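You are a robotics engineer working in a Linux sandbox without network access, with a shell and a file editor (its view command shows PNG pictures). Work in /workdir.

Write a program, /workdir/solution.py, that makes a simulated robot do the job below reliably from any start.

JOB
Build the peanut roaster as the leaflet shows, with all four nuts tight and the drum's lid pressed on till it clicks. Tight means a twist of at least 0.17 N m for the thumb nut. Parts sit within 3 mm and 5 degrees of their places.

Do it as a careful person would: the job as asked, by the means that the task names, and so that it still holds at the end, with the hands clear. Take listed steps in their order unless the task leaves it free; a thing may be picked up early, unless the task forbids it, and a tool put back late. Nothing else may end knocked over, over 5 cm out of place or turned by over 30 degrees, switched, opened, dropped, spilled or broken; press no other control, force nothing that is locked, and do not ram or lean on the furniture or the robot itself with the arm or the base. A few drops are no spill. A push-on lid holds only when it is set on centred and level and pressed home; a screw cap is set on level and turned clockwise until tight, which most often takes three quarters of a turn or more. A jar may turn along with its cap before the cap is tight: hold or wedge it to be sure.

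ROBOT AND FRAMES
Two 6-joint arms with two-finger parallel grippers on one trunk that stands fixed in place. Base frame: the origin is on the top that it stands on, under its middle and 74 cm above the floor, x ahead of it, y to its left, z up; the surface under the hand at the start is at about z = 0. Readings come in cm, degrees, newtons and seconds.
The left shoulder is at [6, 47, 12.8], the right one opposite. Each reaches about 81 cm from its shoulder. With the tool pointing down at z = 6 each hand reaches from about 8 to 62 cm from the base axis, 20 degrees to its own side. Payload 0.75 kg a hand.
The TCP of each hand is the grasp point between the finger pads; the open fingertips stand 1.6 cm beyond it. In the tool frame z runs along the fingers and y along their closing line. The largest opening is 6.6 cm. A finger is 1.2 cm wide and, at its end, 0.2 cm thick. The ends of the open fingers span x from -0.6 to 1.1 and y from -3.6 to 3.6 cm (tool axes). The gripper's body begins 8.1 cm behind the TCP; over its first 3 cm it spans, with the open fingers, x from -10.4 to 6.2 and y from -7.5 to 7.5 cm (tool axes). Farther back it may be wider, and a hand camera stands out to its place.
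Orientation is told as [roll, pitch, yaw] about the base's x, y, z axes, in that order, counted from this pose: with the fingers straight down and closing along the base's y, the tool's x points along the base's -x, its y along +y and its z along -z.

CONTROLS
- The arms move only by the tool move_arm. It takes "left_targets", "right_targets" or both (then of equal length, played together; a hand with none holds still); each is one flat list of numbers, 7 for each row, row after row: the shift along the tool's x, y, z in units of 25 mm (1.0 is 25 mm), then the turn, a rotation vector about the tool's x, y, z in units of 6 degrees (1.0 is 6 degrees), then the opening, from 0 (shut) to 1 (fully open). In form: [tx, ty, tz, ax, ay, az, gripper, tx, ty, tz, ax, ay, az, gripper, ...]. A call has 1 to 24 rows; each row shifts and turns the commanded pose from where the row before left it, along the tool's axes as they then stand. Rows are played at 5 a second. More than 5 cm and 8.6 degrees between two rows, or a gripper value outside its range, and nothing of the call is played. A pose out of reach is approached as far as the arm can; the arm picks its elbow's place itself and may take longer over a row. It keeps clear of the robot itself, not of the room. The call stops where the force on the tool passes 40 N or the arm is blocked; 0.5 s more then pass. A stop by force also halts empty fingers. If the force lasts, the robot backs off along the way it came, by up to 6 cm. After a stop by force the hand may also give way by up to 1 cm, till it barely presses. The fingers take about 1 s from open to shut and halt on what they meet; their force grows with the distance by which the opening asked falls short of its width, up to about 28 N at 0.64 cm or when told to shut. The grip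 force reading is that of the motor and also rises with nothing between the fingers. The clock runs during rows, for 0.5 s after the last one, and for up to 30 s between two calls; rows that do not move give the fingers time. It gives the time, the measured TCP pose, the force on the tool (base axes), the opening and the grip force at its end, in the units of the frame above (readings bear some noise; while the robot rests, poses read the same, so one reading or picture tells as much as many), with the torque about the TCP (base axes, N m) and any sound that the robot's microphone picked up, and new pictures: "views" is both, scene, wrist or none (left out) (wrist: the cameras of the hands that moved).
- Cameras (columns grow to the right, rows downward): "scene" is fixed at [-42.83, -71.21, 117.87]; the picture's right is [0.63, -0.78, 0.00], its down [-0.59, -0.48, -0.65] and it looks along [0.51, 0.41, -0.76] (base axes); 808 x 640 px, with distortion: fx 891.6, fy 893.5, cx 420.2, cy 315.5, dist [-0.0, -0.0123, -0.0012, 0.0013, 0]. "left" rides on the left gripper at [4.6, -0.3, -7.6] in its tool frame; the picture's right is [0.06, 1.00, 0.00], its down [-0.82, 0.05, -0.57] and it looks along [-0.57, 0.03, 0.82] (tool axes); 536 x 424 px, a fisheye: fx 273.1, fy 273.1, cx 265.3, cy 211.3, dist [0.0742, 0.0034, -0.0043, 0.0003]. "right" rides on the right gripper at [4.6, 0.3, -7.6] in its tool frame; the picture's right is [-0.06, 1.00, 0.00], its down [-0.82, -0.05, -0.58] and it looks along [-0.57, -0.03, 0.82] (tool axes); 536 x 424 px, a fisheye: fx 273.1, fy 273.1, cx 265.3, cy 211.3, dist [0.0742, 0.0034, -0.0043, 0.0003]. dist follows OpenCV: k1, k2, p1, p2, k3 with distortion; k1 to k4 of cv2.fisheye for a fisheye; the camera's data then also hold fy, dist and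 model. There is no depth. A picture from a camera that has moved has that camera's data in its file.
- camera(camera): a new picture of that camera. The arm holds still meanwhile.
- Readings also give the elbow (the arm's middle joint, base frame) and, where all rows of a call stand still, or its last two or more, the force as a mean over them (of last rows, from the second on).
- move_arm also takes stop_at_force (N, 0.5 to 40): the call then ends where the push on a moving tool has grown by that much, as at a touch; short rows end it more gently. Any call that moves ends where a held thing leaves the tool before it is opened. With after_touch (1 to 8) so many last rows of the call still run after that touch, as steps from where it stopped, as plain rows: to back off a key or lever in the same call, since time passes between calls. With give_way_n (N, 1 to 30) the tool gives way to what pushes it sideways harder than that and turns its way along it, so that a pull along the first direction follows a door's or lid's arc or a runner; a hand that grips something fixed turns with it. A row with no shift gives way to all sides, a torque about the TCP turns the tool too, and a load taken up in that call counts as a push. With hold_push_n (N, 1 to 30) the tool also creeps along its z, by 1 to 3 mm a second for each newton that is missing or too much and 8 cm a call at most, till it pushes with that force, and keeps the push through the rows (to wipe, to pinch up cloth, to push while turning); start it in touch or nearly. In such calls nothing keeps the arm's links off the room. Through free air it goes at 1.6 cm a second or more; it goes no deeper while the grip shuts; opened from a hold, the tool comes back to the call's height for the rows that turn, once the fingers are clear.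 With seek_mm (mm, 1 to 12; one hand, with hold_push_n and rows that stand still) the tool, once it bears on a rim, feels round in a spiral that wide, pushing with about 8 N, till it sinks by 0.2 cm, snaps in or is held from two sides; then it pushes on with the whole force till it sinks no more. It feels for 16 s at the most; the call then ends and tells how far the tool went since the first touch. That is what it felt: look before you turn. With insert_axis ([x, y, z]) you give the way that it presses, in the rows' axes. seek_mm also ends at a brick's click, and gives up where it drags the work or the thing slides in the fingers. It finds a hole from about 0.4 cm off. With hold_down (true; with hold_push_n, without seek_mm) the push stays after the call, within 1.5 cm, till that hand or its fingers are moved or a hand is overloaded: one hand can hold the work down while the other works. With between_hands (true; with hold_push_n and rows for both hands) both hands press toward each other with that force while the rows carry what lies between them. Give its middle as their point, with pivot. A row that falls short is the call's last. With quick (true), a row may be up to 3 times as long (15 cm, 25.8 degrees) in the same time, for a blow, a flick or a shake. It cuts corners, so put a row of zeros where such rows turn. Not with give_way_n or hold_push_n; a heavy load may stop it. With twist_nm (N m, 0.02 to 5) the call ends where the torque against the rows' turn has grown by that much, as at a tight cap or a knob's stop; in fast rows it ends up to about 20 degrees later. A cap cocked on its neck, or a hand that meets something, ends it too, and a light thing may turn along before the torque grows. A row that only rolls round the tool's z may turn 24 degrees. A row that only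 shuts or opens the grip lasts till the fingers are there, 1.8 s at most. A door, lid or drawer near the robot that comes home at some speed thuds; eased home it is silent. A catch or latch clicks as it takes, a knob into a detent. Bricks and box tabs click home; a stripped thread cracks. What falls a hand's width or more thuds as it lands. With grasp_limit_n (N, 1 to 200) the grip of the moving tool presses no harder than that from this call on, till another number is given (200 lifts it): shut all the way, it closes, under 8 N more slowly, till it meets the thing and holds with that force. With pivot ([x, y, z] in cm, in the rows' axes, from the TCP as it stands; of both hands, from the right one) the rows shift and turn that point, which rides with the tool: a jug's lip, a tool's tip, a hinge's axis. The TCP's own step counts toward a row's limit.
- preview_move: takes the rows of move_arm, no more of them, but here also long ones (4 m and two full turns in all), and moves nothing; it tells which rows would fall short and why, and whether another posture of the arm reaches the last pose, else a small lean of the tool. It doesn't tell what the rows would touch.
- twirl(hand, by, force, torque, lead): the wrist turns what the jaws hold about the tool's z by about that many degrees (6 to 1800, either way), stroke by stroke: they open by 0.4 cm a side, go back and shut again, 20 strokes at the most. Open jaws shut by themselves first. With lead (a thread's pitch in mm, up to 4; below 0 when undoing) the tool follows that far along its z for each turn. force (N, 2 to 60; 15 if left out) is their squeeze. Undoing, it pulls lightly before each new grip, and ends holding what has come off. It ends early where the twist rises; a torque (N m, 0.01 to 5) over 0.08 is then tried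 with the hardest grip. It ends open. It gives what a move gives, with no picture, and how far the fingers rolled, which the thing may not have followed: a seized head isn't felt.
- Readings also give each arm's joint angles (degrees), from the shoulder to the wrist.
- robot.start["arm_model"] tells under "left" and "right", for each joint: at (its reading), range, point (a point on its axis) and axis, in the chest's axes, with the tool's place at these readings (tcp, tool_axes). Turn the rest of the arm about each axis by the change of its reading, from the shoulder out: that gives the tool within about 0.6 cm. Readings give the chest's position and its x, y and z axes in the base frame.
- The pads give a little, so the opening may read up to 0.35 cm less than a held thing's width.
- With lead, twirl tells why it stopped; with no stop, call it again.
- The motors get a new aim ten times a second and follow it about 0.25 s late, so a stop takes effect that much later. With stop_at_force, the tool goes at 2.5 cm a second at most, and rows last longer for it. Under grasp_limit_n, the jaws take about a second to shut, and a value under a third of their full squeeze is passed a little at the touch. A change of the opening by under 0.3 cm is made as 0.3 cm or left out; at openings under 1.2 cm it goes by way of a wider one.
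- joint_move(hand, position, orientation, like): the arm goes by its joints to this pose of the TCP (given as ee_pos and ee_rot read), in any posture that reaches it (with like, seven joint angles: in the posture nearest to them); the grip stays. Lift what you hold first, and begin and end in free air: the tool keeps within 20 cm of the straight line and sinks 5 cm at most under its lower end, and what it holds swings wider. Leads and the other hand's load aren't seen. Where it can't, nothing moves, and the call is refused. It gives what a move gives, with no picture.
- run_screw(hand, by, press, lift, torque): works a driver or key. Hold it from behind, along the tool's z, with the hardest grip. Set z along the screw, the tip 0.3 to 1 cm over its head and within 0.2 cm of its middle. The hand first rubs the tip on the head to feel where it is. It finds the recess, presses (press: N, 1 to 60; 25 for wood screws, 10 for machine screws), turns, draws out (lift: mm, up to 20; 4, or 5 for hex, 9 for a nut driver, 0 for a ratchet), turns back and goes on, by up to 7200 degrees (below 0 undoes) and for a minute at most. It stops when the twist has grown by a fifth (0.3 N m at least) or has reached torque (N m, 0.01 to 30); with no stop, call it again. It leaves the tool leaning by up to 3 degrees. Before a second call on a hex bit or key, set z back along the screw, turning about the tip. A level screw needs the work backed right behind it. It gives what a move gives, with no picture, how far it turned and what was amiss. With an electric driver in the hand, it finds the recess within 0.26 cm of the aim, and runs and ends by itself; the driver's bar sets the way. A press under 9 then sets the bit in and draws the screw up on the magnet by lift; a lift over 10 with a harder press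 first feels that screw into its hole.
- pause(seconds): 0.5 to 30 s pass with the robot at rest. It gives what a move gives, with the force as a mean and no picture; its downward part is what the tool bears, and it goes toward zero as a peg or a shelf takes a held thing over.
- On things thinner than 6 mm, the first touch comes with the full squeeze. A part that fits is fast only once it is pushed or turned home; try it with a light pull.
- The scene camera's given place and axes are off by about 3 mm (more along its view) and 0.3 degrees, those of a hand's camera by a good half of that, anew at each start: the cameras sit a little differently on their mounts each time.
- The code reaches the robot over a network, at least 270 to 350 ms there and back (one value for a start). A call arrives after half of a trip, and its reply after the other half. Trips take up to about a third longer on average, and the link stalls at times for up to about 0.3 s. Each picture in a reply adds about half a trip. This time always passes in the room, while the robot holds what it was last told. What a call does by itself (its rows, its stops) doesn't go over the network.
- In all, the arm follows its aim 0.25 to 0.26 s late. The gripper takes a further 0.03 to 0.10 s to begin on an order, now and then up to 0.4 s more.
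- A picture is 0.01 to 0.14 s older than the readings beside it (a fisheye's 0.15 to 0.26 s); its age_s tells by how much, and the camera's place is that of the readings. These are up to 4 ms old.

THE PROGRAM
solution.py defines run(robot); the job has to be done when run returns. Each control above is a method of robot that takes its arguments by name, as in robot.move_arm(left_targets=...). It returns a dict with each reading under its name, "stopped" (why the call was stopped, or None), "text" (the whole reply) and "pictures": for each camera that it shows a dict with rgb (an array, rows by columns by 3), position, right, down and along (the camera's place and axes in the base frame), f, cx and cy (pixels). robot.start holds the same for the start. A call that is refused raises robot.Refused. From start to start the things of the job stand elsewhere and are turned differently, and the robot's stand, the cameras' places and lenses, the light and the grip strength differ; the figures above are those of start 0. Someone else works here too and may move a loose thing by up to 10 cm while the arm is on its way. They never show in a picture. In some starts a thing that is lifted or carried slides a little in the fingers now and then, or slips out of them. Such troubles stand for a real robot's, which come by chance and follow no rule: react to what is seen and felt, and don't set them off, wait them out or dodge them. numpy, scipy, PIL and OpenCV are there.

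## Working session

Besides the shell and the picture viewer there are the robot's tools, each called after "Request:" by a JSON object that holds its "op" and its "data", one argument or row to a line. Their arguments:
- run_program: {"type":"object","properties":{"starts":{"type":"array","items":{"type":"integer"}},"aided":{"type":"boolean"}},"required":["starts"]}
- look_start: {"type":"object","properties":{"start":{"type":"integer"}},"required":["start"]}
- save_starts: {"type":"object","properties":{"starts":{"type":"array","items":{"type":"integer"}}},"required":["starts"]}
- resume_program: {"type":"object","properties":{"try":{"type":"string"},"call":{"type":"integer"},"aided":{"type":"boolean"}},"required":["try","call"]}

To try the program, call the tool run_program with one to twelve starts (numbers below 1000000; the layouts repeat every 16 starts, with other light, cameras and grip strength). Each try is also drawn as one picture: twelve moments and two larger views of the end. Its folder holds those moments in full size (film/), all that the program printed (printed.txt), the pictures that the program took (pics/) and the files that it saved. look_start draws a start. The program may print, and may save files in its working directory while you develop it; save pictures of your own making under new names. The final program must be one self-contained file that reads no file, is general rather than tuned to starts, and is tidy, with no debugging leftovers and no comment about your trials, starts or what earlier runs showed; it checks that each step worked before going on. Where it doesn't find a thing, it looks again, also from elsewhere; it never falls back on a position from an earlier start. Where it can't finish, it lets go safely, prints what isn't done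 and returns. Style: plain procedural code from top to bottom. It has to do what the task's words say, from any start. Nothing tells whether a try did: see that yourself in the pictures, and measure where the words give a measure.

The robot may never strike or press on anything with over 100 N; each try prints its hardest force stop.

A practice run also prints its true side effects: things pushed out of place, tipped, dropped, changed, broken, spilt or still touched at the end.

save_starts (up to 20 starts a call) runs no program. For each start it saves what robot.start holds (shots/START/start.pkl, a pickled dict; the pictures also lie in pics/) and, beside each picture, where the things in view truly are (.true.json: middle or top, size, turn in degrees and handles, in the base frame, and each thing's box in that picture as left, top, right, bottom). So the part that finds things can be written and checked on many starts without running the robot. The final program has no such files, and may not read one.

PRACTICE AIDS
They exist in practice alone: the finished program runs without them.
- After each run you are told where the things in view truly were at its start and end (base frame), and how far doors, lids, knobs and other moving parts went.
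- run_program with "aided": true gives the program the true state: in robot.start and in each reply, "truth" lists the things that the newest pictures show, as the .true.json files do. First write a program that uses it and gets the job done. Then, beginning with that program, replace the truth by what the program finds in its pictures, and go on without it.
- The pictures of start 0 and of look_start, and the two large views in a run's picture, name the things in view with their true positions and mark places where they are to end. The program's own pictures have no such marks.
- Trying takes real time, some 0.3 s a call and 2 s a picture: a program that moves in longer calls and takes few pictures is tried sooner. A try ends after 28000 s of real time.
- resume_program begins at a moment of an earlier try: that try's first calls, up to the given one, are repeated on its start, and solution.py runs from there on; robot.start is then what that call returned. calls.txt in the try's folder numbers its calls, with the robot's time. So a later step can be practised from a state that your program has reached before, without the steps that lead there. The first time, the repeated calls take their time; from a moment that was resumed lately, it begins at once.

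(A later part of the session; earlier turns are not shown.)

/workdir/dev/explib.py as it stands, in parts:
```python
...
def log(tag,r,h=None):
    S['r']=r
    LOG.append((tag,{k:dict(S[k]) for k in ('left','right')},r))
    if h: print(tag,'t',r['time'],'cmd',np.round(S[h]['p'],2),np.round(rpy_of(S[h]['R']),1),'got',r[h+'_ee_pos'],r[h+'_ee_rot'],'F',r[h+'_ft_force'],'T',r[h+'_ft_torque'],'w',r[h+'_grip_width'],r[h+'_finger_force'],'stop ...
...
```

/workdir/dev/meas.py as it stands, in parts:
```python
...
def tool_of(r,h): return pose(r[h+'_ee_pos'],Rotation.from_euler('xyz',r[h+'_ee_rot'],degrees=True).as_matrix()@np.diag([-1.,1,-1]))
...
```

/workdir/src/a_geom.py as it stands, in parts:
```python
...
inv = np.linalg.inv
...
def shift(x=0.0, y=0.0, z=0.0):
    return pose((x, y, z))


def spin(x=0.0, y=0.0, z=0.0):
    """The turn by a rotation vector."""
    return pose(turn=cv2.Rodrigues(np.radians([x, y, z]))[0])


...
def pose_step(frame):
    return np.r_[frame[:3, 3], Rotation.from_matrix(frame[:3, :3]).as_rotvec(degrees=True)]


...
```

```bash
cd /workdir; cat dev/meas.py dev/explib.py dev/util.py dev/m_common.py; cat dev/m_parts.py dev/m_finger.py
```

```text
import sys; sys.path.insert(0,'/workdir/dev')
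exec(open('/workdir/src/a_geom.py').read())
from util import *
def cam_of(pic):
    R=np.c_[pic['right'],pic['down'],pic['along']];u,_,vt=np.linalg.svd(R)
    return pose(pic['position'],u@vt)
def tool_of(r,h): return pose(r[h+'_ee_pos'],Rotation.from_euler('xyz',r[h+'_ee_rot'],degrees=True).as_matrix()@np.diag([-1.,1,-1]))
def prep(pic):
    im=np.sqrt(pic['rgb'].astype(np.float32)/255+0.02)
    return dict(lens=pic,im=cv2.GaussianBlur(im,(0,0),0.6),rgb=pic['rgb'])
def visible(shape,T,view,mask=None):
    eye=inv(T)[:3,3];v=eye-shape['points']
    f1=np.sum(shape['one']*v,1)>0;f2=np.sum(shape['two']*v,1)>0
    ok=np.where(shape['smooth'],f1!=f2,f1|f2)
    px=project(view['lens'],apply(T,shape['points']))
    H,W=view['im'].shape[:2]
    ok&=(px[:,0]>3)&(px[:,0]<W-4)&(px[:,1]>3)&(px[:,1]<H-4)
    idx=np.nonzero(ok)[0]
    idx=idx[~hidden_by(shape,shape['points'][idx],eye,-0.012)]
    if view.get('mask') is not None: idx=idx[~view['mask'][px[idx,1].astype(int),px[idx,0].astype(int)]]
    return idx
def normals(view,T,P,A):
    px=project(view['lens'],apply(T,P));t=unit(project(view['lens'],apply(T,P+0.01*A))-px)
    return px,np.c_[-t[:,1],t[:,0]],t
def search(view,px,n,t,R):
    s=np.arange(-R-1,R+1.01,0.5)
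    prof=0
    for a in (-1,0,1):
        m=(px[:,None]+s[None,:,None]*n[:,None]+a*t[:,None]).astype(np.float32)
        prof=prof+cv2.remap(view['im'],m[...,0],m[...,1],cv2.INTER_CUBIC,borderMode=cv2.BORDER_REPLICATE)/3
    g=norm(prof[:,2:]-prof[:,:-2],axis=2);s=s[1:-1]
    pk=(g[:,1:-1]>g[:,:-2])&(g[:,1:-1]>=g[:,2:])
    den=g[:,:-2]-2*g[:,1:-1]+g[:,2:]
    off=s[1:-1]+0.25*(g[:,:-2]-g[:,2:])/np.where(den<-1e-9,den,-1e-9)*pk
    return off,np.where(pk,g[:,1:-1],0)
def match(view,T,P,A,sig):
    px,n,t=normals(view,T,P,A)
    off,g=search(view,px,n,t,int(np.ceil(2.5*sig)))
    st=g**1.5/(g**1.5+0.06**1.5)*(g>0.01)
    sc=st*np.exp(-0.5*(off/sig)**2)
    j=sc.argmax(1);i=np.arange(len(j))
    return px+off[i,j][:,None]*n,n,sc[i,j]
def draw(view,items,scale=3,crop=None,gamma=0.6):
    im=(255*(view['rgb']/255.)**gamma).astype(np.uint8)
    im=cv2.resize(im,None,fx=scale,fy=scale,interpolation=cv2.INTER_CUBIC)
    allp=[]
    for shape,T,col in items:
        idx=visible(shape,T,view)
        px=project(view['lens'],apply(T,shape['points'][idx]));allp.append(px)
        for p in (px+0.5)*scale-0.5: cv2.circle(im,(int(round(p[0]*16)),int(round(p[1]*16))),12,col,-1,cv2.LINE_AA,4)
    if crop=='auto':
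        a=np.vstack(allp);lo=np.maximum(a.min(0)-12,0);hi=a.max(0)+12;crop=(lo[0],lo[1],hi[0],hi[1])
    if crop is not None: im=im[int(crop[1]*scale):int(crop[3]*scale),int(crop[0]*scale):int(crop[2]*scale)]
    return im
def coarse(view,shape,T,R=40,rots=(0,),scales=(1,)):
    idx=visible(shape,T,view);P,A=shape['points'][idx],shape['along'][idx]
    im=cv2.GaussianBlur(view['im'],(0,0),1.0)
    gx,gy=cv2.Sobel(im,-1,1,0)/4,cv2.Sobel(im,-1,0,1)/4
    maps=[]
    for k in range(8):
        c,s=np.cos(k*np.pi/8),np.sin(k*np.pi/8)
        d=norm(c*gx+s*gy,axis=2);o=norm(-s*gx+c*gy,axis=2)
        m=np.maximum(d-1.5*o,0);maps.append(cv2.GaussianBlur(m/(m+0.05),(0,0),1.5))
    maps=np.pad(np.array(maps),((0,0),(2*R,2*R),(2*R,2*R)))
    best=(-1,)
    c=apply(T,P).mean(0)
    for ro in rots:
        for sc in scales:
            T2=shift(*(c*sc))@spin(*(ro*T[:3,2]))@shift(*-c)@T
            px,n,t=normals(view,T2,P,A)
            k=np.round(np.arctan2(n[:,1],n[:,0])/np.pi*8).astype(int)%8
            px=np.clip(np.round(px).astype(int),-R,[535+R,423+R])
            S=sum(maps[kk,y+R:y+3*R+1,x+R:x+3*R+1]*w for kk,(x,y),w in zip(k,px,shape['length'][idx]))
            j=np.unravel_index(S.argmax(),S.shape)
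            if S.max()>best[0]: best=(S.max(),T2,np.array([j[1]-R,j[0]-R]))
    _,T2,d=best
    c=apply(T2,P).mean(0);r=rays_of(view['lens'],[project(view['lens'],c)+d])[0]
    ax=np.cross(unit(c),r)
    return spin(*np.degrees(ax))@T2
def bundle(build,params,free,views,Ts,sigs=(4,3,2,1.5,1,1),spacing=0.25,prior=None,pw=1.0):
    params=dict(params);Ts=list(Ts);T0=list(Ts) if prior is None else prior
    for sig in sigs:
        solids,marks=build(params);shape=make_shape(solids,marks,spacing)
        M=[]
        for v,T in zip(views,Ts):
            idx=visible(shape,T,v)
            q,n,w=match(v,T,shape['points'][idx],shape['along'][idx],sig)
            M.append((idx,q,n,np.sqrt(w*shape['length'][idx]/spacing)))
        rows=shape['rows'];ia,ib=rows[:,0].astype(int),rows[:,1].astype(int)
        def res(x):
            p=dict(params)
            for k,d in zip(free,x): p[k]=params[k]+d
            so,ma=build(p);C=np.vstack(list(so)+[m for m,_ in ma]);P=C[ia]+rows[:,2:3]*(C[ib]-C[ia])
            out=[x[:len(free)]*20]
            for j,(v,T,(idx,q,n,w)) in enumerate(zip(views,Ts,M)):
                d=x[len(free)+6*j:][:6];T2=T@step_pose(d)
                out.append(w*np.sum((project(v['lens'],apply(T2,P[idx]))-q)*n,1))
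                out.append(pw*pose_step(inv(T0[j])@T2)*[0.3,0.3,0.3,0.1,0.1,0.1])
            return np.concatenate(out)
        x=np.zeros(len(free)+6*len(views))
        r0=res(x);J=np.array([(res(x+1e-3*e)-r0)/1e-3 for e in np.eye(len(x))]).T
        for it in range(5):
            r=r0+J@x;w=1/(1+(r/(0.5*sig))**2);w[:len(free)]=1;x=np.linalg.solve((J.T*w)@J,-(J.T*w)@r0)
        for k,d in zip(free,x): params[k]+=d
        Ts=[T@step_pose(x[len(free)+6*j:][:6]) for j,T in enumerate(Ts)]
    print('rms',np.sqrt(np.mean(np.minimum(r**2,1))).round(3),{k:round(float(params[k]),3) for k in free})
    return params,Ts,make_shape(*build(params),spacing)
import numpy as np, pickle, time
from scipy.spatial.transform import Rotation as Rot
R0=np.diag([-1.,1,-1])
LOG=[]
def rot_of(rpy): return Rot.from_euler('xyz',rpy,degrees=True).as_matrix()@R0
def rpy_of(R): return Rot.from_matrix(R@R0).as_euler('xyz',degrees=True)
S={}
def begin(robot):
    S['robot']=robot; S['r']=robot.start
    for h in ('left','right'):
        S[h]=dict(p=np.array(robot.start[h+'_ee_pos'],float),R=rot_of(robot.start[h+'_ee_rot']),g=1.0)
    LOG.append(('start',None,{k:v for k,v in robot.start.items()}))
def log(tag,r,h=None):
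    S['r']=r
    LOG.append((tag,{k:dict(S[k]) for k in ('left','right')},r))
    if h: print(tag,'t',r['time'],'cmd',np.round(S[h]['p'],2),np.round(rpy_of(S[h]['R']),1),'got',r[h+'_ee_pos'],r[h+'_ee_rot'],'F',r[h+'_ft_force'],'T',r[h+'_ft_torque'],'w',r[h+'_grip_width'],r[h+'_finger_force'],'stop',r['stopped'])
def go(h,p=None,R=None,g=None,step=3.0,astep=7.0,still=0,tag='',**kw):
    s=S[h]
    p=s['p'] if p is None else np.array(p,float)
    R=s['R'] if R is None else (rot_of(R) if np.ndim(R)==1 else R)
    g=s['g'] if g is None else g
    rv=Rot.from_matrix(s['R'].T@R).as_rotvec(degrees=True)
    n=int(max(1,np.ceil(np.linalg.norm(p-s['p'])/step),np.ceil(np.linalg.norm(rv)/astep)))
    rows=[];Rc=s['R'].copy();d=(p-s['p'])/n
    for i in range(n):
        rows.append([*(Rc.T@d/2.5),*(rv/n/6),g]); Rc=Rc@Rot.from_rotvec(rv/n,degrees=True).as_matrix()
    rows+=[[0,0,0,0,0,0,g]]*still
    s['p'],s['R'],s['g']=p,R,g
    views=kw.pop('views','none')
    while rows:
        part,rows=rows[:24],rows[24:]
        r=S['robot'].move_arm(**{h+'_targets':[float(x) for row in part for x in row]},views=views if not rows else 'none',**kw)
        if r['stopped']: break
    log(tag,r,h)
    return r
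def snap(cam,tag=''):
    r=S['robot'].camera(camera=cam)
    log('pic '+cam+' '+tag,r)
    return r
def cam_pose(eye,target,h,up=None,az=None):
    """tool pose that puts the hand camera at eye, looking at target; az: heading of the picture's down"""
    eye=np.array(eye,float);a=np.array(target,float)-eye;a/=np.linalg.norm(a)
    d=np.array([np.cos(np.radians(az)),np.sin(np.radians(az)),0]) if az is not None else np.array([0,0,1.])
    d=d-a*(d@a);d/=np.linalg.norm(d);r=np.cross(d,a)
    Rc=np.stack([r,d,a],1)
    sg=1 if h=='left' else -1
    M=np.array([[0.06*sg,1,0],[-0.82,0.05*sg,-0.57],[-0.57,0.03*sg,0.82]]).T
    u,_,vt=np.linalg.svd(M);M=u@vt
    R=Rc@M.T
    return eye-R@np.array([4.6,-0.3*sg,-7.6]),R
def finish():
    pickle.dump(LOG,open('log.pkl','wb'))
def view(h,T,yaw,tilt=0,d=5,tag='',safe=16):
    R=rot_of([0,-tilt,yaw])
    u=R@np.array([-4.6,0,7.6]);u/=np.linalg.norm(u)
    p=np.array(T,float)-d*u
    sh=np.array([6,47 if h=='left' else -47,12.8])
    if np.linalg.norm(p-20*R[:,2]-sh)>60: print('far',tag); return
    s=S[h]
    turn(h,p,R,safe)
    go(h,p,R,still=1,tag=tag)
    snap(h,tag)
def turn(h,p,R,safe):
    s=S[h]
    if np.linalg.norm(s['p'][:2]-p[:2])>3 or Rot.from_matrix(s['R'].T@R).magnitude()>0.5:
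        sh=np.array([6,47 if h=='left' else -47,12.8])
        def top(p,R):
            z=max(p[2],safe)
            while z>p[2] and np.linalg.norm(np.array([p[0],p[1],z])-20*R[:,2]-sh)>60: z-=0.5
            return [p[0],p[1],z]
        go(h,top(s['p'],s['R']),step=4.5)
        y0,y1=rpy_of(s['R'])[2],rpy_of(R)[2]
        if abs(y0-y1)>170: go(h,None,[0,0,(y0+y1)/2],astep=8.4)
        go(h,top(p,R),R,step=4.5,astep=8.4)
import pickle, cv2, numpy as np, sys
def pics(run):
    L=pickle.load(open(f'/workdir/runs/{run}/log.pkl','rb'))
    out=[];last=L[0][2]
    for tag,cmd,r in L:
        if 'time' in r: last=r
        if tag.startswith('pic'):
            c=tag.split()[1]
            out.append(dict(tag=tag,cam=c,pic=r['pictures'][c],truth=r.get('truth'),read=last,cmd=cmd))
    return out
def sheet(ims,path,cols=3,scale=1.0,gamma=1.0,labels=None,flip=True):
    o=[]
    for i,im in enumerate(ims):
        im=im[::-1,::-1,::-1] if flip else im[:,:,::-1]
        im=cv2.resize(np.ascontiguousarray(im),None,fx=scale,fy=scale,interpolation=cv2.INTER_CUBIC)
        if gamma!=1: im=(255*(im/255.)**gamma).astype(np.uint8)
        if labels is not None: cv2.putText(im,str(labels[i]),(8,22),0,0.6,(0,255,255),2)
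        o.append(im)
    H=max(i.shape[0] for i in o);W=max(i.shape[1] for i in o)
    o=[cv2.copyMakeBorder(i,0,H-i.shape[0],0,W-i.shape[1],0) for i in o]
    while len(o)%cols: o.append(np.zeros_like(o[0]))
    cv2.imwrite(path,np.vstack([np.hstack(o[i:i+cols]) for i in range(0,len(o),cols)]))
exec(open('/workdir/dev/meas.py').read())
P=pics('004_start0')
MASK={}
for h in ('left','right'):
    a=np.array([p['pic']['rgb'].max(2) for p in P[5:] if p['cam']==h])
    m=np.percentile(a,85,axis=0)<75
    MASK[h]=cv2.dilate(m.astype(np.uint8),np.ones((7,7)))>0
V=[prep(p['pic']) for p in P]
for v,p in zip(V,P): v['mask']=MASK.get(p['cam']); v['cam']=cam_of(p['pic'])
exec(open('/workdir/dev/m_common.py').read())
def bar(p): return [box(-5,5,-.4,.4,p['k'],2),box(-p['L'],p['L'],-.4,.4,0,p['k'])],[]
def bridge(p):
    t,w,g,b,f=p['t'],p['w'],p['g'],p['b'],p['f']
    prong=extrude([(g,f),(w,f),(w,6),(g+p['cx'],6),(g,6-p['cz'])],-t,t,1)
    marks=[(circle(p['r'],b,2,(s*p['hx'],0),20),UP) for s in (-1,1)]
    return [box(-6.8,6.8,-1,1,0,b),box(-w,w,-t,t,b,f)]+mirrored([prong],[0]),marks
def panel(L,n):
    def build(p):
        marks=[(circle(p['r'],s*0.15,1,((i-(n-1)/2)*p['dx'],p['hz']),16),np.array([0,s,0.])) for s in (-1,1) for i in range(n)]
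        return [box(-L,L,-.15,.15,0,5.1)],marks
    return build
def pan(p):
    t,f,z,g,d=p['t'],p['f'],p['z'],p['g'],p['d']
    xs=[-7.25]+[c*d+s*g for c in (-1.5,-.5,.5,1.5) for s in (-1,1)]+[7.25]
    side=[box(-7.25,7.25,4.4-t,4.4,f,z)]+[box(a,b,4.4-t,4.4,z,2) for a,b in zip(xs[::2],xs[1::2])]
    return [box(-7.25,7.25,-4.4,4.4,0,f)]+mirrored(side,[1])+mirrored([box(7.25-t,7.25,t-4.4,4.4-t,f,2)],[0]),[]
def bearing(p):
    g,f,w,t=p['g'],p['f'],p['w'],p['t']
    def prong(w,lo,hi): return extrude([(g,0),(w,0),(w,2.8),(g+p['cx'],2.8),(g,2.8-p['cz'])],lo,hi,1)
    return [box(-g,g,-1.1,1.1,0,f)]+mirrored([prong(w,-t,t)]+mirrored([prong(1.6,t,1.1)],[1]),[0]),[]
def nut(p): return [lathe([(p['R'],p['z']),(p['R'],1.5)]),lathe([(p['c'],0),(p['c'],p['z'])])],[(circle(p['r'],1.5,sides=20),UP)]
def lid(p): return [lathe([(p['R'],0),(p['R'],p['z'])]),lathe([(p['k'],p['z']),(p['k'],p['top']-0.2),(p['k2'],p['top'])],sides=24)],[]
def drum(p):
    p=dict(p,R2=4.3,he=27.4-p['a0']);R,L=p['R'],p['L']
    so=[lathe([(R,-L),(R,L)],0,sides=48)]+mirrored([lathe([(p['R2'],L),(p['R2'],p['L2'])],0,sides=48),lathe([(p['cr'],p['L2']),(p['cr'],p['cl'])],0,sides=24)],[0])
    so+=[lathe([(p['ar'],-p['a0']),(p['ar'],p['a1'])],0,sides=24),lathe([(p['nr'],3),(p['nr'],p['top'])]),
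         box(p['a1'],p['a2'],-p['aw'],p['aw'],-p['hz']-p['ae'],p['at']),lathe([(p['hr'],p['a2']),(p['hr'],p['he']-0.6),(p['hr']-0.25,p['he']-0.17),(p['hr']-0.6,p['he'])],0,(0,-p['hz']),24)]
    return so,[(circle(p['ni'],p['top']),UP)]
J=dict(
 bar=(bar,dict(k=0.7,L=4.0),shift(23.8,-18.3,0)@spin(z=28),[18,19,20,22,21,13]),
 bridge=(bridge,dict(t=0.7,w=2.1,g=1.15,b=0.8,f=3.8,cx=0.15,cz=0.45,r=0.37,hx=5.8),shift(28.5,-55,0)@spin(z=152),[23,24,25,26,27,28]),
 short=(panel(5.35,4),dict(r=0.3,dx=2.0,hz=2.3),shift(43,-33.8,1),[30,32]),
 long=(panel(8.35,7),dict(r=0.3,dx=2.0,hz=2.3),shift(42,-22.4,1),[33,11]),
 pan=(pan,dict(t=0.25,f=0.25,z=1.5,g=0.5,d=3.2),shift(32.7,45.4,1.7)@spin(z=82)@spin(y=5)@shift(z=-1),[36,37,38,39,40,41]),
 bearing=(bearing,dict(g=0.55,f=0.9,w=1.2,t=0.75,cx=0.4,cz=0.7),shift(35.2,17,1),[42,43,44,45,46,47]),
 nut=(nut,dict(R=1.15,z=0.3,c=0.7,r=0.33),shift(25.9,16.9,1),[48,49,50]),
 lid=(lid,dict(R=2.3,z=1.2,k=0.7,k2=0.55,top=2.6),shift(44,2.5,0),[5,6,8,16,51,52]),
 drum=(drum,dict(R=4.2,L=6.2,L2=6.6,cr=0.9,cl=7.5,ar=0.4,a0=10.8,a1=11.1,a2=11.7,aw=0.7,hz=5.5,ae=0.8,at=0.7,hr=0.85,nr=2.0,ni=1.82,top=6.0),shift(46.5,29.85,7.8)@spin(z=-90),[53,54,55,56,57,58,59,60]))
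for name in sys.argv[1:]:
    build,par,W,I=J[name]
    sh=make_shape(*build(par),0.15)
    Ts=[coarse(V[i],sh,inv(V[i]['cam'])@W,rots=(-3,-1.5,0,1.5,3),scales=(0.92,0.96,1,1.04)) for i in I]
    vs=[V[i] for i in I]
    par,Ts,sh=bundle(build,par,[],vs,Ts,sigs=(5,4,3,2,2),pw=4)
    par,Ts,sh=bundle(build,par,list(par),vs,Ts,sigs=(2,2,1.5,1.5,1,1),spacing=0.12 if name not in('drum',) else 0.25,pw=4)
    for i,T in zip(I,Ts):
        C=W@inv(T);h=P[i]['cam'];tool=tool_of(P[i]['read'],h);D=C@inv(V[i]['cam'])
        0 and print(i,'tcp err',np.round((D@tool)[:3,3]-tool[:3,3],2),'rot err',np.round(pose_step(D)[3:],2))
    ims=[draw(V[i],[(sh,T,(255,0,0) if name!='bridge' else (0,255,255))],5 if name in('bearing','nut','lid') else 2.5 if name!='drum' else 2,'auto') for i,T in zip(I,Ts)]
    sheet(ims,f'viz/m_{name}.png',3);pickle.dump(ims,open(f'viz/m_{name}.pkl','wb'))
exec(open('/workdir/dev/m_common.py').read())
p=P[0];M=inv(tool_of(p['read'],'right'))@cam_of(p['pic'])
def finger(p):
    inner=lambda z:p['y0']+p['s']*(1.6-z)
    t=p['t']
    near=lambda z:p['tx']+p['nk']*(1.6-z)
    far=lambda z:p['tx0']-p['fk']*(1.6-z)
    outer=lambda z:p['y0']+t+p['ok']*(1.6-z)
    return np.array([[x(z),y(z),z] for z in (1.6,-4.0) for x in (near,far) for y in (inner,outer)])
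par=dict(y0=-0.1,s=0.09,t=0.12,tx=0.65,tx0=-0.4,nk=0.22,fk=0.25,ok=0.42)
W=[P[i]['read']['right_grip_width'] for i in range(5)]
for i in range(5): V[i]['mask']=None
def shapes(p): return [mirrored([finger(p)+[0,w/2,0]],[1]) for w in W]
x=np.zeros(len(par)+3);keys=list(par)
def unpack(x): return {k:par[k]+d for k,d in zip(keys,x)},inv(shift(*x[-3:])@M)
for sig in (8,6,4,3,2,2,1.5,1,1):
    pp,T=unpack(x);data=[]
    for i,so in enumerate(shapes(pp)):
        sh=make_shape(so,[],0.1);idx=visible(sh,T,V[i]);idx=idx[sh['points'][idx,2]>-3.0]
        q,n,w=match(V[i],T,sh['points'][idx],sh['along'][idx],sig);data.append((sh['rows'][idx],q,n,np.sqrt(w)))
    def res(x):
        pp,T=unpack(x);out=[[30*x[-3],30*x[-1]],x*2]
        for i,so in enumerate(shapes(pp)):
            rows,q,n,w=data[i];C=np.vstack(so);a,b=C[rows[:,0].astype(int)],C[rows[:,1].astype(int)]
            out.append(w*np.sum((project(V[i]['lens'],apply(T,a+rows[:,2:3]*(b-a)))-q)*n,1))
        return np.concatenate(out)
    r=least_squares(res,x,loss='cauchy',f_scale=sig/2);x=r.x
pp,T=unpack(x);print({k:round(float(v),3) for k,v in pp.items()},x[-3:],np.sqrt(np.mean(np.minimum(r.fun**2,1))))
ims=[]
for i in (0,2,4):
    f=finger(pp)
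    knuckle=lathe([(0.85,0.4),(0.85,2.6)],1,(2.2,-5.45),24)
    root=np.array([[x,y,z] for x,z in ((-1.9,-4),(1.9,-4),(2.6,-6),(-2.45,-5.9),(-2.3,-8.1),(2.3,-8.1)) for y in (0.4,2.9)])
    sh=make_shape(mirrored([s+[0,W[i]/2,0] for s in (f,knuckle,root)],[1]),[],0.1)
    ims.append(draw(V[i],[(sh,T,(255,0,0))],1.25,(0,120,536,424),0.55))
sheet(ims,'viz/a.png',3,flip=False)
```

View /workdir/start0/pics/000_scene.png

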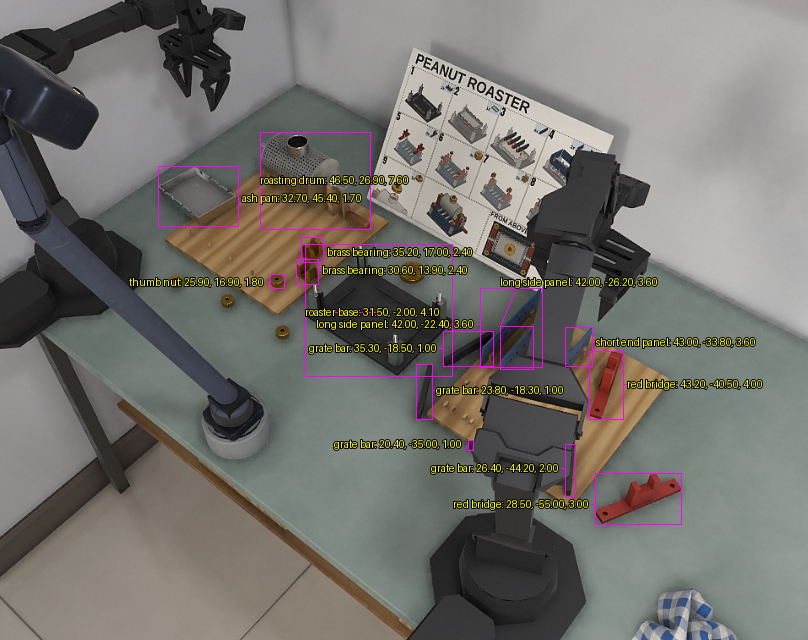

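```bash
cd /workdir; ls viz runs/004_start0 | head -80; python3 -c "
import json
d=json.load(open('shots/0/pics/000_scene.true.json'))
print(json.dumps(d)[:3000])
import pickle
s=pickle.load(open('shots/0/start.pkl','rb'))
print({k:(v if k not in('pictures','text') else '...') for k,v in s.items()})
"
```

```text
runs/004_start0:
calls.txt
film
film.png
log.pkl
pics
printed.txt
solution.py

viz:
a.png
b.png
m_bar.pkl
m_bar.png
m_bearing.png
m_bridge.pkl
m_bridge.png
m_drum.pkl
m_drum.png
m_lid.png
m_long.pkl
m_long.png
m_nut.png
m_pan.pkl
m_pan.png
m_short.pkl
m_short.png
scenes0.png
scenes1.png
scenes2.png
scenes3.png
{"time_s": 0.0, "things": [{"name": "roaster base", "centre": [31.5, -2.0, 4.1], "size": [21.0, 15.0, 8.2], "yaw": -90.0, "tilt": 0, "foot_top_z": [0.0, 8.2], "box": [305, 244, 452, 376]}, {"name": "ash pan", "centre": [32.7, 45.4, 1.7], "size": [14.5, 8.8, 2.0], "yaw": 82.0, "tilt": 5, "foot_top_z": [0.0, 3.4], "box": [158, 166, 238, 226]}, {"name": "grate bar", "centre": [35.3, -18.5, 1.0], "size": [10.0, 0.8, 2.0], "yaw": -14.0, "tilt": 0, "foot_top_z": [0.0, 2.0], "box": [443, 331, 493, 366]}, {"name": "grate bar", "centre": [26.4, -44.2, 2.0], "size": [10.0, 0.8, 2.0], "yaw": 29.0, "tilt": 0, "foot_top_z": [1.0, 3.0], "box": [565, 444, 575, 496]}, {"name": "grate bar", "centre": [23.8, -18.3, 1.0], "size": [10.0, 0.8, 2.0], "yaw": -152.0, "tilt": 0, "foot_top_z": [0.0, 2.0], "box": [416, 364, 432, 419]}, {"name": "grate bar", "centre": [20.4, -35.0, 1.0], "size": [10.0, 0.8, 2.0], "yaw": -90.0, "tilt": 0, "foot_top_z": [0.0, 2.0], "box": [468, 440, 473, 450]}, {"name": "long side panel", "centre": [42.0, -22.4, 3.6], "size": [16.7, 0.3, 5.1], "yaw": 0.0, "tilt": 1, "foot_top_z": [1.0, 6.1], "box": [480, 288, 542, 367]}, {"name": "short end panel", "centre":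 [43.0, -30.0, 3.6], "size": [10.7, 0.3, 5.1], "yaw": 0.0, "tilt": 1, "foot_top_z": [1.0, 6.1]}, {"name": "red bridge", "centre": [28.5, -55.0, 3.0], "size": [2.0, 13.6, 6.0], "yaw": 62.0, "tilt": 0, "foot_top_z": [0.0, 6.0], "box": [595, 473, 681, 524]}, {"name": "brass bearing", "centre": [30.6, 13.9, 2.4], "size": [2.2, 3.2, 2.8], "yaw": -4.0, "tilt": 0, "foot_top_z": [1.0, 3.8], "box": [296, 259, 318, 284]}, {"name": "long side panel", "centre": [42.0, -26.2, 3.6], "size": [16.7, 0.3, 5.1], "yaw": 0.0, "tilt": 1, "foot_top_z": [1.0, 6.1], "box": [500, 326, 533, 369]}, {"name": "short end panel", "centre": [43.0, -33.8, 3.6], "size": [10.7, 0.3, 5.1], "yaw": 0.0, "tilt": 1, "foot_top_z": [1.0, 6.1], "box": [565, 327, 592, 366]}, {"name": "red bridge", "centre": [43.2, -40.5, 4.0], "size": [2.0, 13.6, 6.0], "yaw": 106.0, "tilt": 0, "foot_top_z": [1.0, 7.0], "box": [589, 351, 623, 419]}, {"name": "brass bearing", "centre": [35.2, 17.0, 2.4], "size": [2.2, 3.2, 2.8], "yaw": -90.0, "tilt": 0, "foot_top_z": [1.0, 3.8], "box": [301, 237, 323, 262]}, {"name": "roasting drum", "centre": [46.5, 26.9, 7.6], "size": [27.4, 8.6, 12.4], "yaw": -90.0, "tilt": 0, "foot_top_z": [1.4, 13.8], "box": [260, 132, 370, 229]}, {"name": "thumb nut", "centre": [25.9, 16.9, 1.8], "size": [2.4, 2.4, 1.5], "yaw": 33.0, "tilt": 0, "foot_top_z": [1.0, 2.5], "box": [270, 274, 284, 288]}]}
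{'stopped': None, 'text': '...', 'time': 0.0, 'left_ee_pos': [39.51, 46.95, 20.34], 'left_ee_rot': [0.2, 0.7, -0.2], 'left_ft_force': [0.0, -0.5, -1.6], 'left_ft_torque': [-0.08, 0.0, -0.02], 'left_grip_width': 6.6, 'left_finger_force': 0.2, 'left_joint angles': [0.2, -3.8, 0.0, 99.2, -0.2, 85.4, -0.1], 'left_elbow': [9.89, 47.01, 43.12], 'right_ee_pos': [29.16, -38.61, 33.1], 'right_ee_rot': [-0.1, 0.7, 0.1], 'right_ft_force': [-0.9, -0.3, 0.5], 'right_ft_torque': [-0.03, 0.02, -0.01], 'right_grip_width': 6.6, 'right_finger_force': 0.0, 'right_joint angles': [19.8, -17.8, 0.0, 88.6, 0.2, 109.9, 19.7], 'right_elbow': [2.71, -48.2, 43.19], 'chest position': [0.01, 0.0, 12.81], 'chest axes': [[1.0, 0.0004, 0.0], [-0.0004, 1.0, 0.0], [0.0, 0.0, 1.0]], 'pictures': '...', 'arm_model': {'left': {'at': [0.18, -3.84, 0.0, 99.22, -0.17, 85.39, -0.11], 'range': [[-175.0, 175.0], [-104.0, 70.0], [0.0, 0.0], [2.0, 178.0], [-175.0, 175.0], [-105.0, 126.0], [-175.0, 175.0]], 'point': [[6.0, 47.0, -4.8], [6.0, 47.0, 0.0], [6.0, 47.0, 0.0], [9.93, 46.99, 30.33], [29.85, 46.93, 28.46], [39.8, 46.9, 27.52], [39.66, 46.93, 17.05]], 'axis': [[0.0, 0.0, -1.0], [0.0031, 1.0, 0.0], [0.0, 0.0, 0.0], [0.0031, 1.0, 0.0], [-0.9956, 0.0031, 0.0938], [0.0034, 1.0, 0.003], [0.0135, -0.0031, 0.9999]], 'slides': [False, False, False, False, False, False, False], 'tcp': [39.54, 46.96, 7.55], 'tool_axes': [[-0.9999, 0.0045, 0.0127], [0.0046, 1.0, 0.003], [-0.0127, 0.0031, -0.9999]]}, 'right': {'at': [19.76, -17.79, 0.0, 88.58, 0.18, 109.92, 19.66], 'range': [[-175.0, 175.0], [-104.0, 70.0], [0.0, 0.0], [2.0, 178.0], [-175.0, 175.0], [-105.0, 126.0], [-175.0, 175.0]], 'point': [[6.0, -47.0, -4.8], [6.0, -47.0, 0.0], [6.0, -47.0, 0.0], [2.71, -48.18, 30.39], [20.48, -41.8, 36.97], [29.37, -38.6, 40.26], [29.24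, -38.62, 29.79]], 'axis': [[0.0, 0.0, 1.0], [-0.3381, 0.9411, 0.0], [0.0, 0.0, 0.0], [-0.3381, 0.9411, 0.0], [0.8887, 0.3193, 0.329], [-0.3391, 0.9407, 0.003], [-0.0126, -0.0014, -0.9999]], 'slides': [False, False, False, False, False, False, False], 'tcp': [29.12, -38.63, 20.29], 'tool_axes': [[-0.9999, -0.0021, 0.0118], [-0.0021, 1.0, -0.0013], [-0.0118, -0.0014, -0.9999]]}}}
```

```bash
cd /workdir; cat dev/e1.py; cat runs/003_start0/printed.txt | cut -c1-220 | head -60; python3 -c "
import pickle
L=pickle.load(open('runs/003_start0/log.pkl','rb'))
print(L[3][2]['text'] if 'text' in L[3][2] else L[3][2].keys())
print(L[0][2]['text'][:1500])
"
```

```text
def run(robot):
    begin(robot)
    print([a for a in dir(robot) if not a.startswith('_')])
    try:
        h='right'
        go(h,still=3,tag='still')
        go(h,still=3,tag='still')
        go(h,[30,-25,25],[0,0,30],still=2,tag='a')
        r=snap(h); print(r['text']); print(r.keys())
        for i,(eye,tg) in enumerate([([38,-8,30],[62,-2,14]),([44,-12,28],[62,-10,18]),([44,-2,28],[62,4,18])]):
            p,R=cam_pose(eye,tg,h)
            go(h,p,R,still=2,tag='leaf%d'%i)
            snap(h)
        go(h,[30,-25,25],[0,0,30],still=2,tag='a')
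        go(h,[26,-8,16],[0,0,45],still=2,tag='b')
        snap(h)
        for i in range(6): go(h,S[h]['p']+[0.1,0,0],still=1,tag='+x')
        for i in range(10): go(h,S[h]['p']+[-0.1,0,0],still=1,tag='-x')
        for i in range(6): go(h,S[h]['p']+[0,0,0.2],still=1,tag='+z')
        for i in range(10): go(h,S[h]['p']+[0,0,-0.2],still=1,tag='-z')
        snap(h)
        r=snap('scene')
        print(r['text'])
    finally:
        finish()
['Refused', 'start']
still t 1.5 cmd [ 29.16 -38.61  33.1 ] [-0.1  0.7  0.1] got [29.14, -38.61, 33.1] [-0.2, 0.6, 0.2] F [0.1, -0.3, 0.4] T [0.08, 0.03, 0.0] w 6.6 0.1 stop None
still t 3.1 cmd [ 29.16 -38.61  33.1 ] [-0.1  0.7  0.1] got [29.14, -38.61, 33.1] [-0.2, 0.6, 0.2] F [0.1, -0.6, 0.8] T [0.0, 0.05, 0.01] w 6.6 0.0 stop None
a t 5.6 cmd [ 30. -25.  25.] [ 0.  0. 30.] got [29.87, -25.13, 25.15] [0.0, 0.0, 29.8] F [-1.3, -1.5, -0.2] T [-0.12, 0.06, 0.0] w 6.6 0.0 stop None
taken
dict_keys(['stopped', 'text', 'taken', 'truth', 'pictures'])
leaf0 t 8.9 cmd [44.95 -6.31 24.72] [ -1.5 -22.3  17.7] got [44.96, -6.52, 24.42] [-2.1, -21.8, 18.0] F [-2.4, -3.0, -1.2] T [-0.08, 0.11, 0.01] w 6.6 0.1 stop None
leaf1 t 11.2 cmd [ 51.46 -11.21  23.23] [ -1.8 -26.2  10.1] got [51.63, -11.38, 23.18] [-2.1, -26.1, 10.2] F [1.5, 1.1, 2.0] T [0.0, 0.13, -0.02] w 6.6 0.0 stop None
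leaf2 t 13.1 cmd [51.21  0.36 23.38] [ -1.9 -27.4  22.2] got [51.26, -6.17, 23.02] [-2.2, -26.3, 15.4] F [-2.5, -3.7, -0.9] T [0.11, -0.05, 0.06] w 6.6 0.0 stop None
a t 17.2 cmd [ 30. -25.  25.] [ 0.  0. 30.] got [27.48, -28.72, 25.03] [-0.2, 0.7, 23.0] F [3.7, 2.9, 1.5] T [0.04, -0.1, -0.04] w 6.6 0.0 stop None
b t 20.0 cmd [26. -8. 16.] [ 0.  0. 45.] got [25.15, -11.9, 15.94] [-0.1, 0.9, 38.1] F [-1.0, -3.6, -0.4] T [-0.11, 0.0, -0.01] w 6.6 0.0 stop None
+x t 21.7 cmd [26.1 -8.  16. ] [ 0.  0. 45.] got [25.19, -11.83, 15.94] [0.0, 0.7, 38.1] F [-1.2, -2.3, 0.7] T [-0.13, 0.04, 0.0] w 6.6 0.0 stop None
+x t 22.9 cmd [26.2 -8.  16. ] [ 0.  0. 45.] got [25.25, -11.86, 15.93] [0.0, 0.7, 38.0] F [-2.4, -3.1, -0.6] T [0.01, -0.07, -0.02] w 6.6 0.0 stop None
+x t 24.1 cmd [26.3 -8.  16. ] [ 0.  0. 45.] got [25.41, -11.8, 15.94] [0.0, 0.6, 38.0] F [-2.2, -3.3, -1.7] T [0.04, -0.03, 0.0] w 6.6 0.1 stop None
+x t 25.4 cmd [26.4 -8.  16. ] [ 0.  0. 45.] got [25.46, -11.8, 15.93] [0.0, 0.6, 38.1] F [-1.7, -4.4, -0.8] T [0.06, -0.05, -0.04] w 6.6 0.1 stop None
+x t 26.6 cmd [26.5 -8.  16. ] [ 0.  0. 45.] got [25.57, -11.79, 15.96] [0.0, 0.5, 38.1] F [-1.4, -2.5, -1.5] T [0.06, -0.07, 0.0] w 6.6 0.0 stop None
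+x t 27.9 cmd [26.6 -8.  16. ] [ 0.  0. 45.] got [25.66, -11.72, 16.02] [0.1, 0.5, 38.1] F [-2.7, -2.6, -1.5] T [0.08, -0.07, -0.03] w 6.6 0.1 stop None
-x t 29.1 cmd [26.5 -8.  16. ] [ 0.  0. 45.] got [25.66, -11.72, 16.02] [0.1, 0.5, 38.1] F [-2.3, -3.8, -0.9] T [0.08, -0.11, -0.01] w 6.6 0.0 stop None
-x t 30.3 cmd [26.4 -8.  16. ] [ 0.  0. 45.] got [25.66, -11.71, 16.02] [0.1, 0.5, 38.1] F [-1.2, -3.5, -1.5] T [0.08, -0.09, -0.02] w 6.6 0.1 stop None
-x t 31.5 cmd [26.3 -8.  16. ] [ 0.  0. 45.] got [25.65, -11.71, 16.02] [0.1, 0.5, 38.1] F [-0.9, -1.6, -0.5] T [0.06, -0.07, 0.0] w 6.6 0.1 stop None
-x t 32.7 cmd [26.2 -8.  16. ] [ 0.  0. 45.] got [25.64, -11.7, 16.02] [0.1, 0.5, 38.1] F [-0.7, -1.1, -0.1] T [-0.02, -0.03, 0.0] w 6.6 0.0 stop None
-x t 33.9 cmd [26.1 -8.  16. ] [ 0.  0. 45.] got [25.49, -11.65, 16.0] [0.0, 0.5, 38.1] F [-0.3, 0.3, 0.7] T [-0.03, -0.05, 0.02] w 6.6 0.2 stop None
-x t 35.1 cmd [26. -8. 16.] [ 0.  0. 45.] got [25.45, -11.63, 16.0] [0.0, 0.5, 38.1] F [0.1, 0.3, 0.4] T [-0.05, 0.0, 0.0] w 6.6 0.0 stop None
-x t 36.4 cmd [25.9 -8.  16. ] [ 0.  0. 45.] got [25.36, -11.63, 15.92] [0.0, 0.6, 38.0] F [2.2, 2.6, 1.6] T [-0.11, 0.01, -0.02] w 6.6 0.2 stop None
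-x t 37.6 cmd [25.8 -8.  16. ] [ 0.  0. 45.] got [25.19, -11.56, 15.91] [0.0, 0.6, 38.0] F [2.5, 2.6, 0.5] T [-0.1, 0.0, 0.03] w 6.6 0.1 stop None
-x t 38.8 cmd [25.7 -8.  16. ] [ 0.  0. 45.] got [25.19, -11.56, 15.91] [0.0, 0.6, 38.0] F [2.1, 2.4, 0.7] T [-0.11, 0.02, -0.01] w 6.6 0.1 stop None
-x t 40.0 cmd [25.6 -8.  16. ] [ 0.  0. 45.] got [25.08, -11.59, 15.82] [-0.1, 0.7, 38.0] F [1.4, 1.6, 1.0] T [-0.13, -0.02, 0.02] w 6.6 0.0 stop None
+z t 41.3 cmd [25.6 -8.  16.2] [ 0.  0. 45.] got [25.02, -11.52, 15.84] [-0.1, 0.8, 38.0] F [1.0, 1.6, -1.2] T [0.08, -0.07, 0.02] w 6.6 0.0 stop None
+z t 42.5 cmd [25.6 -8.  16.4] [ 0.  0. 45.] got [24.98, -11.67, 15.85] [-0.2, 1.1, 38.0] F [0.2, -0.9, -1.4] T [0.09, -0.1, 0.0] w 6.6 0.0 stop None
+z t 43.7 cmd [25.6 -8.  16.6] [ 0.  0. 45.] got [24.93, -11.76, 15.89] [-0.4, 1.4, 38.0] F [-0.6, -0.9, -2.0] T [0.09, -0.04, 0.01] w 6.6 0.1 stop None
+z t 45.0 cmd [25.6 -8.  16.8] [ 0.  0. 45.] got [24.92, -11.75, 16.01] [-0.4, 1.4, 38.0] F [0.2, -0.5, -1.8] T [0.09, -0.08, -0.04] w 6.6 0.2 stop None
+z t 46.2 cmd [25.6 -8.  17. ] [ 0.  0. 45.] got [24.89, -11.69, 16.25] [-0.4, 1.4, 38.0] F [-1.3, -0.6, -2.0] T [0.06, -0.07, -0.01] w 6.6 0.0 stop None
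+z t 47.4 cmd [25.6 -8.  17.2] [ 0.  0. 45.] got [24.88, -11.69, 16.39] [-0.4, 1.5, 38.0] F [-0.4, 0.1, -2.7] T [0.07, -0.08, 0.02] w 6.6 0.0 stop None
-z t 48.6 cmd [25.6 -8.  17. ] [ 0.  0. 45.] got [24.88, -11.67, 16.39] [-0.4, 1.4, 38.0] F [0.8, 1.7, -0.7] T [-0.13, 0.02, 0.0] w 6.6 0.1 stop None
-z t 49.8 cmd [25.6 -8.  16.8] [ 0.  0. 45.] got [24.98, -11.57, 16.38] [-0.3, 1.1, 38.0] F [2.1, 2.4, 1.1] T [-0.1, 0.03, 0.0] w 6.6 0.0 stop None
-z t 51.1 cmd [25.6 -8.  16.6] [ 0.  0. 45.] got [24.99, -11.52, 16.29] [-0.2, 1.0, 38.0] F [2.5, 3.7, 1.5] T [-0.15, 0.04, 0.01] w 6.6 0.2 stop None
-z t 52.3 cmd [25.6 -8.  16.4] [ 0.  0. 45.] got [24.96, -11.54, 16.09] [-0.2, 1.0, 38.0] F [2.4, 2.6, 1.8] T [-0.12, 0.04, -0.05] w 6.6 0.0 stop None
-z t 53.6 cmd [25.6 -8.  16.2] [ 0.  0. 45.] got [25.0, -11.5, 16.04] [-0.1, 0.8, 38.0] F [1.1, 2.0, 0.8] T [-0.12, 0.02, 0.03] w 6.6 0.1 stop None
-z t 54.9 cmd [25.6 -8.  16. ] [ 0.  0. 45.] got [25.03, -11.45, 15.99] [0.0, 0.6, 38.0] F [0.6, 1.5, 2.5] T [-0.13, 0.01, 0.03] w 6.6 0.1 stop None
-z t 56.1 cmd [25.6 -8.  15.8] [ 0.  0. 45.] got [24.98, -11.53, 15.69] [-0.1, 0.7, 38.0] F [0.7, 0.8, 0.5] T [-0.08, 0.01, 0.0] w 6.6 0.1 stop None
-z t 57.3 cmd [25.6 -8.  15.6] [ 0.  0. 45.] got [24.98, -11.5, 15.58] [0.0, 0.6, 38.0] F [1.1, 2.0, 1.9] T [-0.12, 0.03, 0.02] w 6.6 0.0 stop None
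-z t 58.5 cmd [25.6 -8.  15.4] [ 0.  0. 45.] got [24.98, -11.54, 15.42] [0.0, 0.6, 38.0] F [1.1, 2.8, 1.4] T [-0.13, 0.02, 0.02] w 6.6 0.0 stop None
-z t 59.7 cmd [25.6 -8.  15.2] [ 0.  0. 45.] got [25.01, -11.48, 15.36] [0.0, 0.5, 38.0] F [0.6, 1.4, 1.3] T [-0.13, 0.0, -0.02] w 6.6 0.1 stop None
taken
time: 5.6
left_ee_pos: [39.53, 46.94, 20.34]
left_ee_rot: [0.2, 0.7, -0.3]
left_ft_force: [-1.3, 0.1, -1.3]
left_mean force: [-1.8, 0.03, -1.29]
left_ft_torque: [0.0, -0.14, 0.01]
left_grip_width: 6.6
left_finger_force: 0.0
left_joint angles: [0.2, -3.8, 0.0, 99.2, -0.2, 85.4, -0.1]
left_elbow: [9.89, 47.01, 43.12]
right_ee_pos: [29.87, -25.13, 25.15]
right_ee_rot: [0.0, 0.0, 29.8]
right_ft_force: [-1.3, -1.5, -0.2]
right_mean force: [-1.54, -1.4, -0.42]
right_ft_torque: [-0.12, 0.06, 0.0]
right_grip_width: 6.6
right_finger_force: 0.0
right_joint angles: [42.5, -6.7, 0.0, 93.1, 0.0, 93.5, 12.6]
right_elbow: [7.82, -45.4, 43.3]
right joints allow a turn about the tool's z of: [160.0, -180.0]
chest position: [0.01, 0.0, 12.81]
chest axes: [[1.0, 0.0, 0.0], [0.0, 1.0, 0.0], [0.0, 0.0, 1.0]]
time: 0.0
left_ee_pos: [39.51, 46.95, 20.34]
left_ee_rot: [0.2, 0.7, -0.2]
left_ft_force: [0.0, -0.5, -1.6]
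left_ft_torque: [-0.08, 0.0, -0.02]
left_grip_width: 6.6
left_finger_force: 0.2
left_joint angles: [0.2, -3.8, 0.0, 99.2, -0.2, 85.4, -0.1]
left_elbow: [9.89, 47.01, 43.12]
right_ee_pos: [29.16, -38.61, 33.1]
right_ee_rot: [-0.1, 0.7, 0.1]
right_ft_force: [-0.9, -0.3, 0.5]
right_ft_torque: [-0.03, 0.02, -0.01]
right_grip_width: 6.6
right_finger_force: 0.0
right_joint angles: [19.8, -17.8, 0.0, 88.6, 0.2, 109.9, 19.7]
right_elbow: [2.71, -48.2, 43.19]
chest position: [0.01, 0.0, 12.81]
chest axes: [[1.0, 0.0004, 0.0], [-0.0004, 1.0, 0.0], [0.0, 0.0, 1.0]]
```

```bash
cd /workdir; python3 -c "
import pickle,numpy as np
for i in range(16):
    s=pickle.load(open(f'shots/{i}/start.pkl','rb'))
    print(i,s['chest position'],s['chest axes'][0],s['arm_model']['left']['point'][1],s['arm_model']['right']['point'][1],s['left_ee_pos'],s['left_ee_rot'],s['right_ee_pos'],s['right_ee_rot'])
print({k:v for k,v in s['pictures']['left'].items() if k!='rgb'})
"; cat runs/004_start0/calls.txt | head -5; tail -3 runs/004_start0/printed.txt | cut -c1-300
```

```text
0 [0.01, 0.0, 12.81] [1.0, 0.0004, 0.0] [6.0, 47.0, 0.0] [6.0, -47.0, 0.0] [39.51, 46.95, 20.34] [0.2, 0.7, -0.2] [29.16, -38.61, 33.1] [-0.1, 0.7, 0.1]
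1 [-0.01, -0.01, 12.79] [1.0, 0.0, 0.0] [6.0, 47.0, 0.0] [6.0, -47.0, 0.0] [34.57, 6.8, 23.05] [0.8, 0.6, -0.3] [34.99, -22.72, 23.27] [-0.5, 0.6, 0.3]
2 [-0.02, -0.02, 12.79] [1.0, 0.0, 0.0] [6.0, 47.0, 0.0] [6.0, -47.0, 0.0] [33.33, 11.39, 26.91] [0.8, 0.6, -0.3] [31.25, -16.29, 23.21] [-0.7, 0.5, 0.3]
3 [-0.02, -0.0, 12.8] [1.0, 0.0004, 0.0] [6.0, 47.0, 0.0] [6.0, -47.0, 0.0] [39.47, 47.14, 20.3] [0.0, 0.9, 0.1] [29.84, -42.59, 31.43] [-0.2, 0.7, -0.1]
4 [-0.0, -0.0, 12.8] [1.0, 0.0004, 0.0] [6.0, 47.0, 0.0] [6.0, -47.0, 0.0] [28.88, 0.14, 23.05] [0.9, 0.4, -0.2] [32.64, -26.07, 27.32] [-0.6, 0.7, 0.2]
5 [0.01, -0.0, 12.8] [1.0, 0.0004, 0.0] [6.0, 47.0, 0.0] [6.0, -47.0, 0.0] [28.53, 3.92, 25.95] [0.9, 0.4, -0.3] [34.73, -27.77, 23.31] [-0.4, 0.5, 0.1]
6 [-0.01, 0.01, 12.8] [1.0, 0.0, 0.0] [6.0, 47.0, 0.0] [6.0, -47.0, 0.0] [39.56, 46.94, 24.86] [0.1, 0.9, 0.0] [33.4, -34.9, 25.5] [-0.4, 0.7, 0.1]
7 [0.02, -0.01, 12.8] [1.0, 0.0004, 0.0] [6.0, 47.0, 0.0] [6.0, -47.0, 0.0] [39.49, 46.95, 20.3] [0.1, 0.8, 0.0] [31.49, -27.5, 33.57] [-0.5, 0.5, 0.3]
8 [0.01, 0.01, 12.79] [1.0, 0.0, 0.0] [6.0, 47.0, 0.0] [6.0, -47.0, 0.0] [28.66, 2.68, 23.02] [0.9, 0.6, -0.3] [35.84, -31.84, 25.69] [-0.4, 0.7, 0.2]
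9 [-0.01, 0.0, 12.78] [1.0, 0.0, 0.0] [6.0, 47.0, 0.0] [6.0, -47.0, 0.0] [39.56, 46.93, 24.97] [0.2, 1.0, 0.0] [36.86, -41.3, 25.7] [-0.2, 0.8, 0.1]
10 [0.0, 0.01, 12.79] [1.0, 0.0004, 0.0] [6.0, 47.0, 0.0] [6.0, -47.0, 0.0] [39.55, 46.96, 25.54] [0.2, 0.8, 0.0] [31.43, -27.51, 26.13] [-0.6, 0.7, 0.2]
11 [-0.01, -0.01, 12.8] [1.0, 0.0, 0.0] [6.0, 47.0, 0.0] [6.0, -47.0, 0.0] [28.85, 0.04, 23.32] [0.2, 0.1, -0.3] [36.58, -32.27, 28.24] [-0.4, 0.4, 0.0]
12 [0.01, -0.02, 12.79] [1.0, 0.0, 0.0] [6.0, 47.0, 0.0] [6.0, -47.0, 0.0] [28.8, 0.74, 23.04] [0.9, 0.5, -0.4] [29.75, -29.42, 35.21] [-0.5, 0.5, 0.1]
13 [-0.0, 0.0, 12.78] [1.0, 0.0004, 0.0] [6.0, 47.0, 0.0] [6.0, -47.0, 0.0] [39.56, 47.04, 25.24] [0.1, 0.9, -0.2] [29.96, -33.93, 25.75] [-0.2, 0.7, 0.1]
14 [0.01, 0.01, 12.81] [1.0, 0.0, 0.0] [6.0, 47.0, 0.0] [6.0, -47.0, 0.0] [39.52, 46.94, 20.32] [0.2, 0.8, -0.4] [28.13, -30.92, 34.62] [-0.4, 0.7, 0.1]
15 [-0.01, -0.0, 12.81] [1.0, 0.0004, 0.0] [6.0, 47.0, 0.0] [6.0, -47.0, 0.0] [28.77, 1.65, 23.09] [0.9, 0.5, -0.3] [30.69, -38.78, 31.55] [-0.3, 0.7, 0.0]
{'position': array([24.18,  1.26, 30.77]), 'right': array([-0.0561,  0.9983,  0.0154]), 'down': array([0.8208, 0.0373, 0.5701]), 'along': array([ 0.5685,  0.0445, -0.8214]), 'f': 273.1, 'cx': 265.3, 'cy': 211.3, 'fy': 273.1, 'dist': array([ 0.0742,  0.0034, -0.0043,  0.0003]), 'model': 'fisheye', 'age_s': 0.2}
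1 1.7 s move_arm
2 3.8 s move_arm
3 4.1 s camera
4 6.7 s move_arm
5 7.1 s camera
axle t 350.4 cmd [40.31 42.25 14.53] [  0. -10. -20.] got [40.46, 42.38, 15.11] [0.4, -10.2, -20.1] F [0.3, 0.4, 2.1] T [0.08, 0.15, 0.01] w 6.6 0.1 stop None
 t 352.7 cmd [30. 40. 22.] [0. 0. 0.] got [30.26, 40.13, 21.65] [0.4, 0.4, -0.3] F [0.2, -0.6, -2.1] T [-0.01, -0.14, -0.03] w 6.6 0.3 stop None
real 331.8993947505951
```

```bash
cd /workdir; cat > dev/k1.py <<'EOF'
exec(open('/workdir/dev/meas.py').read())
L=pickle.load(open('runs/004_start0/log.pkl','rb'))
R=[r for _,_,r in L if 'time' in r]
def fk(h,q,p):
    s=1 if h=='right' else -1
    E=shift(6+p[0],-47*s+p[1]*s,12.8+p[2])@spin(z=s*q[0])@spin(y=q[1])@shift(5.955+p[3],0,30+p[4])
    return E,E@spin(y=q[3])@spin(z=s*q[4])@shift(p[7],0,30+p[5])@spin(y=q[5])@spin(z=s*q[6])@shift(p[8],p[9],20+p[6])
def res(p):
    o=[]
    for r in R:
        for h in('left','right'):
            E,T=fk(h,r[h+'_joint angles'],p)
            o+=[*(E[:3,3]-r[h+'_elbow']),*(pose_step(inv(tool_of(r,h))@T)*[1,1,1,.3,.3,.3])]
    return np.array(o)
r=least_squares(res,np.zeros(10));print(r.x.round(3),r.fun.reshape(-1,9).std(0).round(3),r.fun.reshape(-1,9).mean(0).round(3))
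print(np.array([r['chest position'] for r in R]).std(0),np.ptp(np.array([r['chest position'] for r in R]),axis=0))
EOF
python3 dev/k1.py
```

```text
[-0.014 -0.004  0.013 -0.01  -0.014  0.018 -0.037 -0.006 -0.006 -0.003] [0.034 0.025 0.022 0.019 0.017 0.022 0.01  0.014 0.016] [ 0.001 -0.002  0.001  0.     0.    -0.     0.001  0.02   0.001]
[6.93889390e-18 0.00000000e+00 4.26325641e-14] [0. 0. 0.]
```

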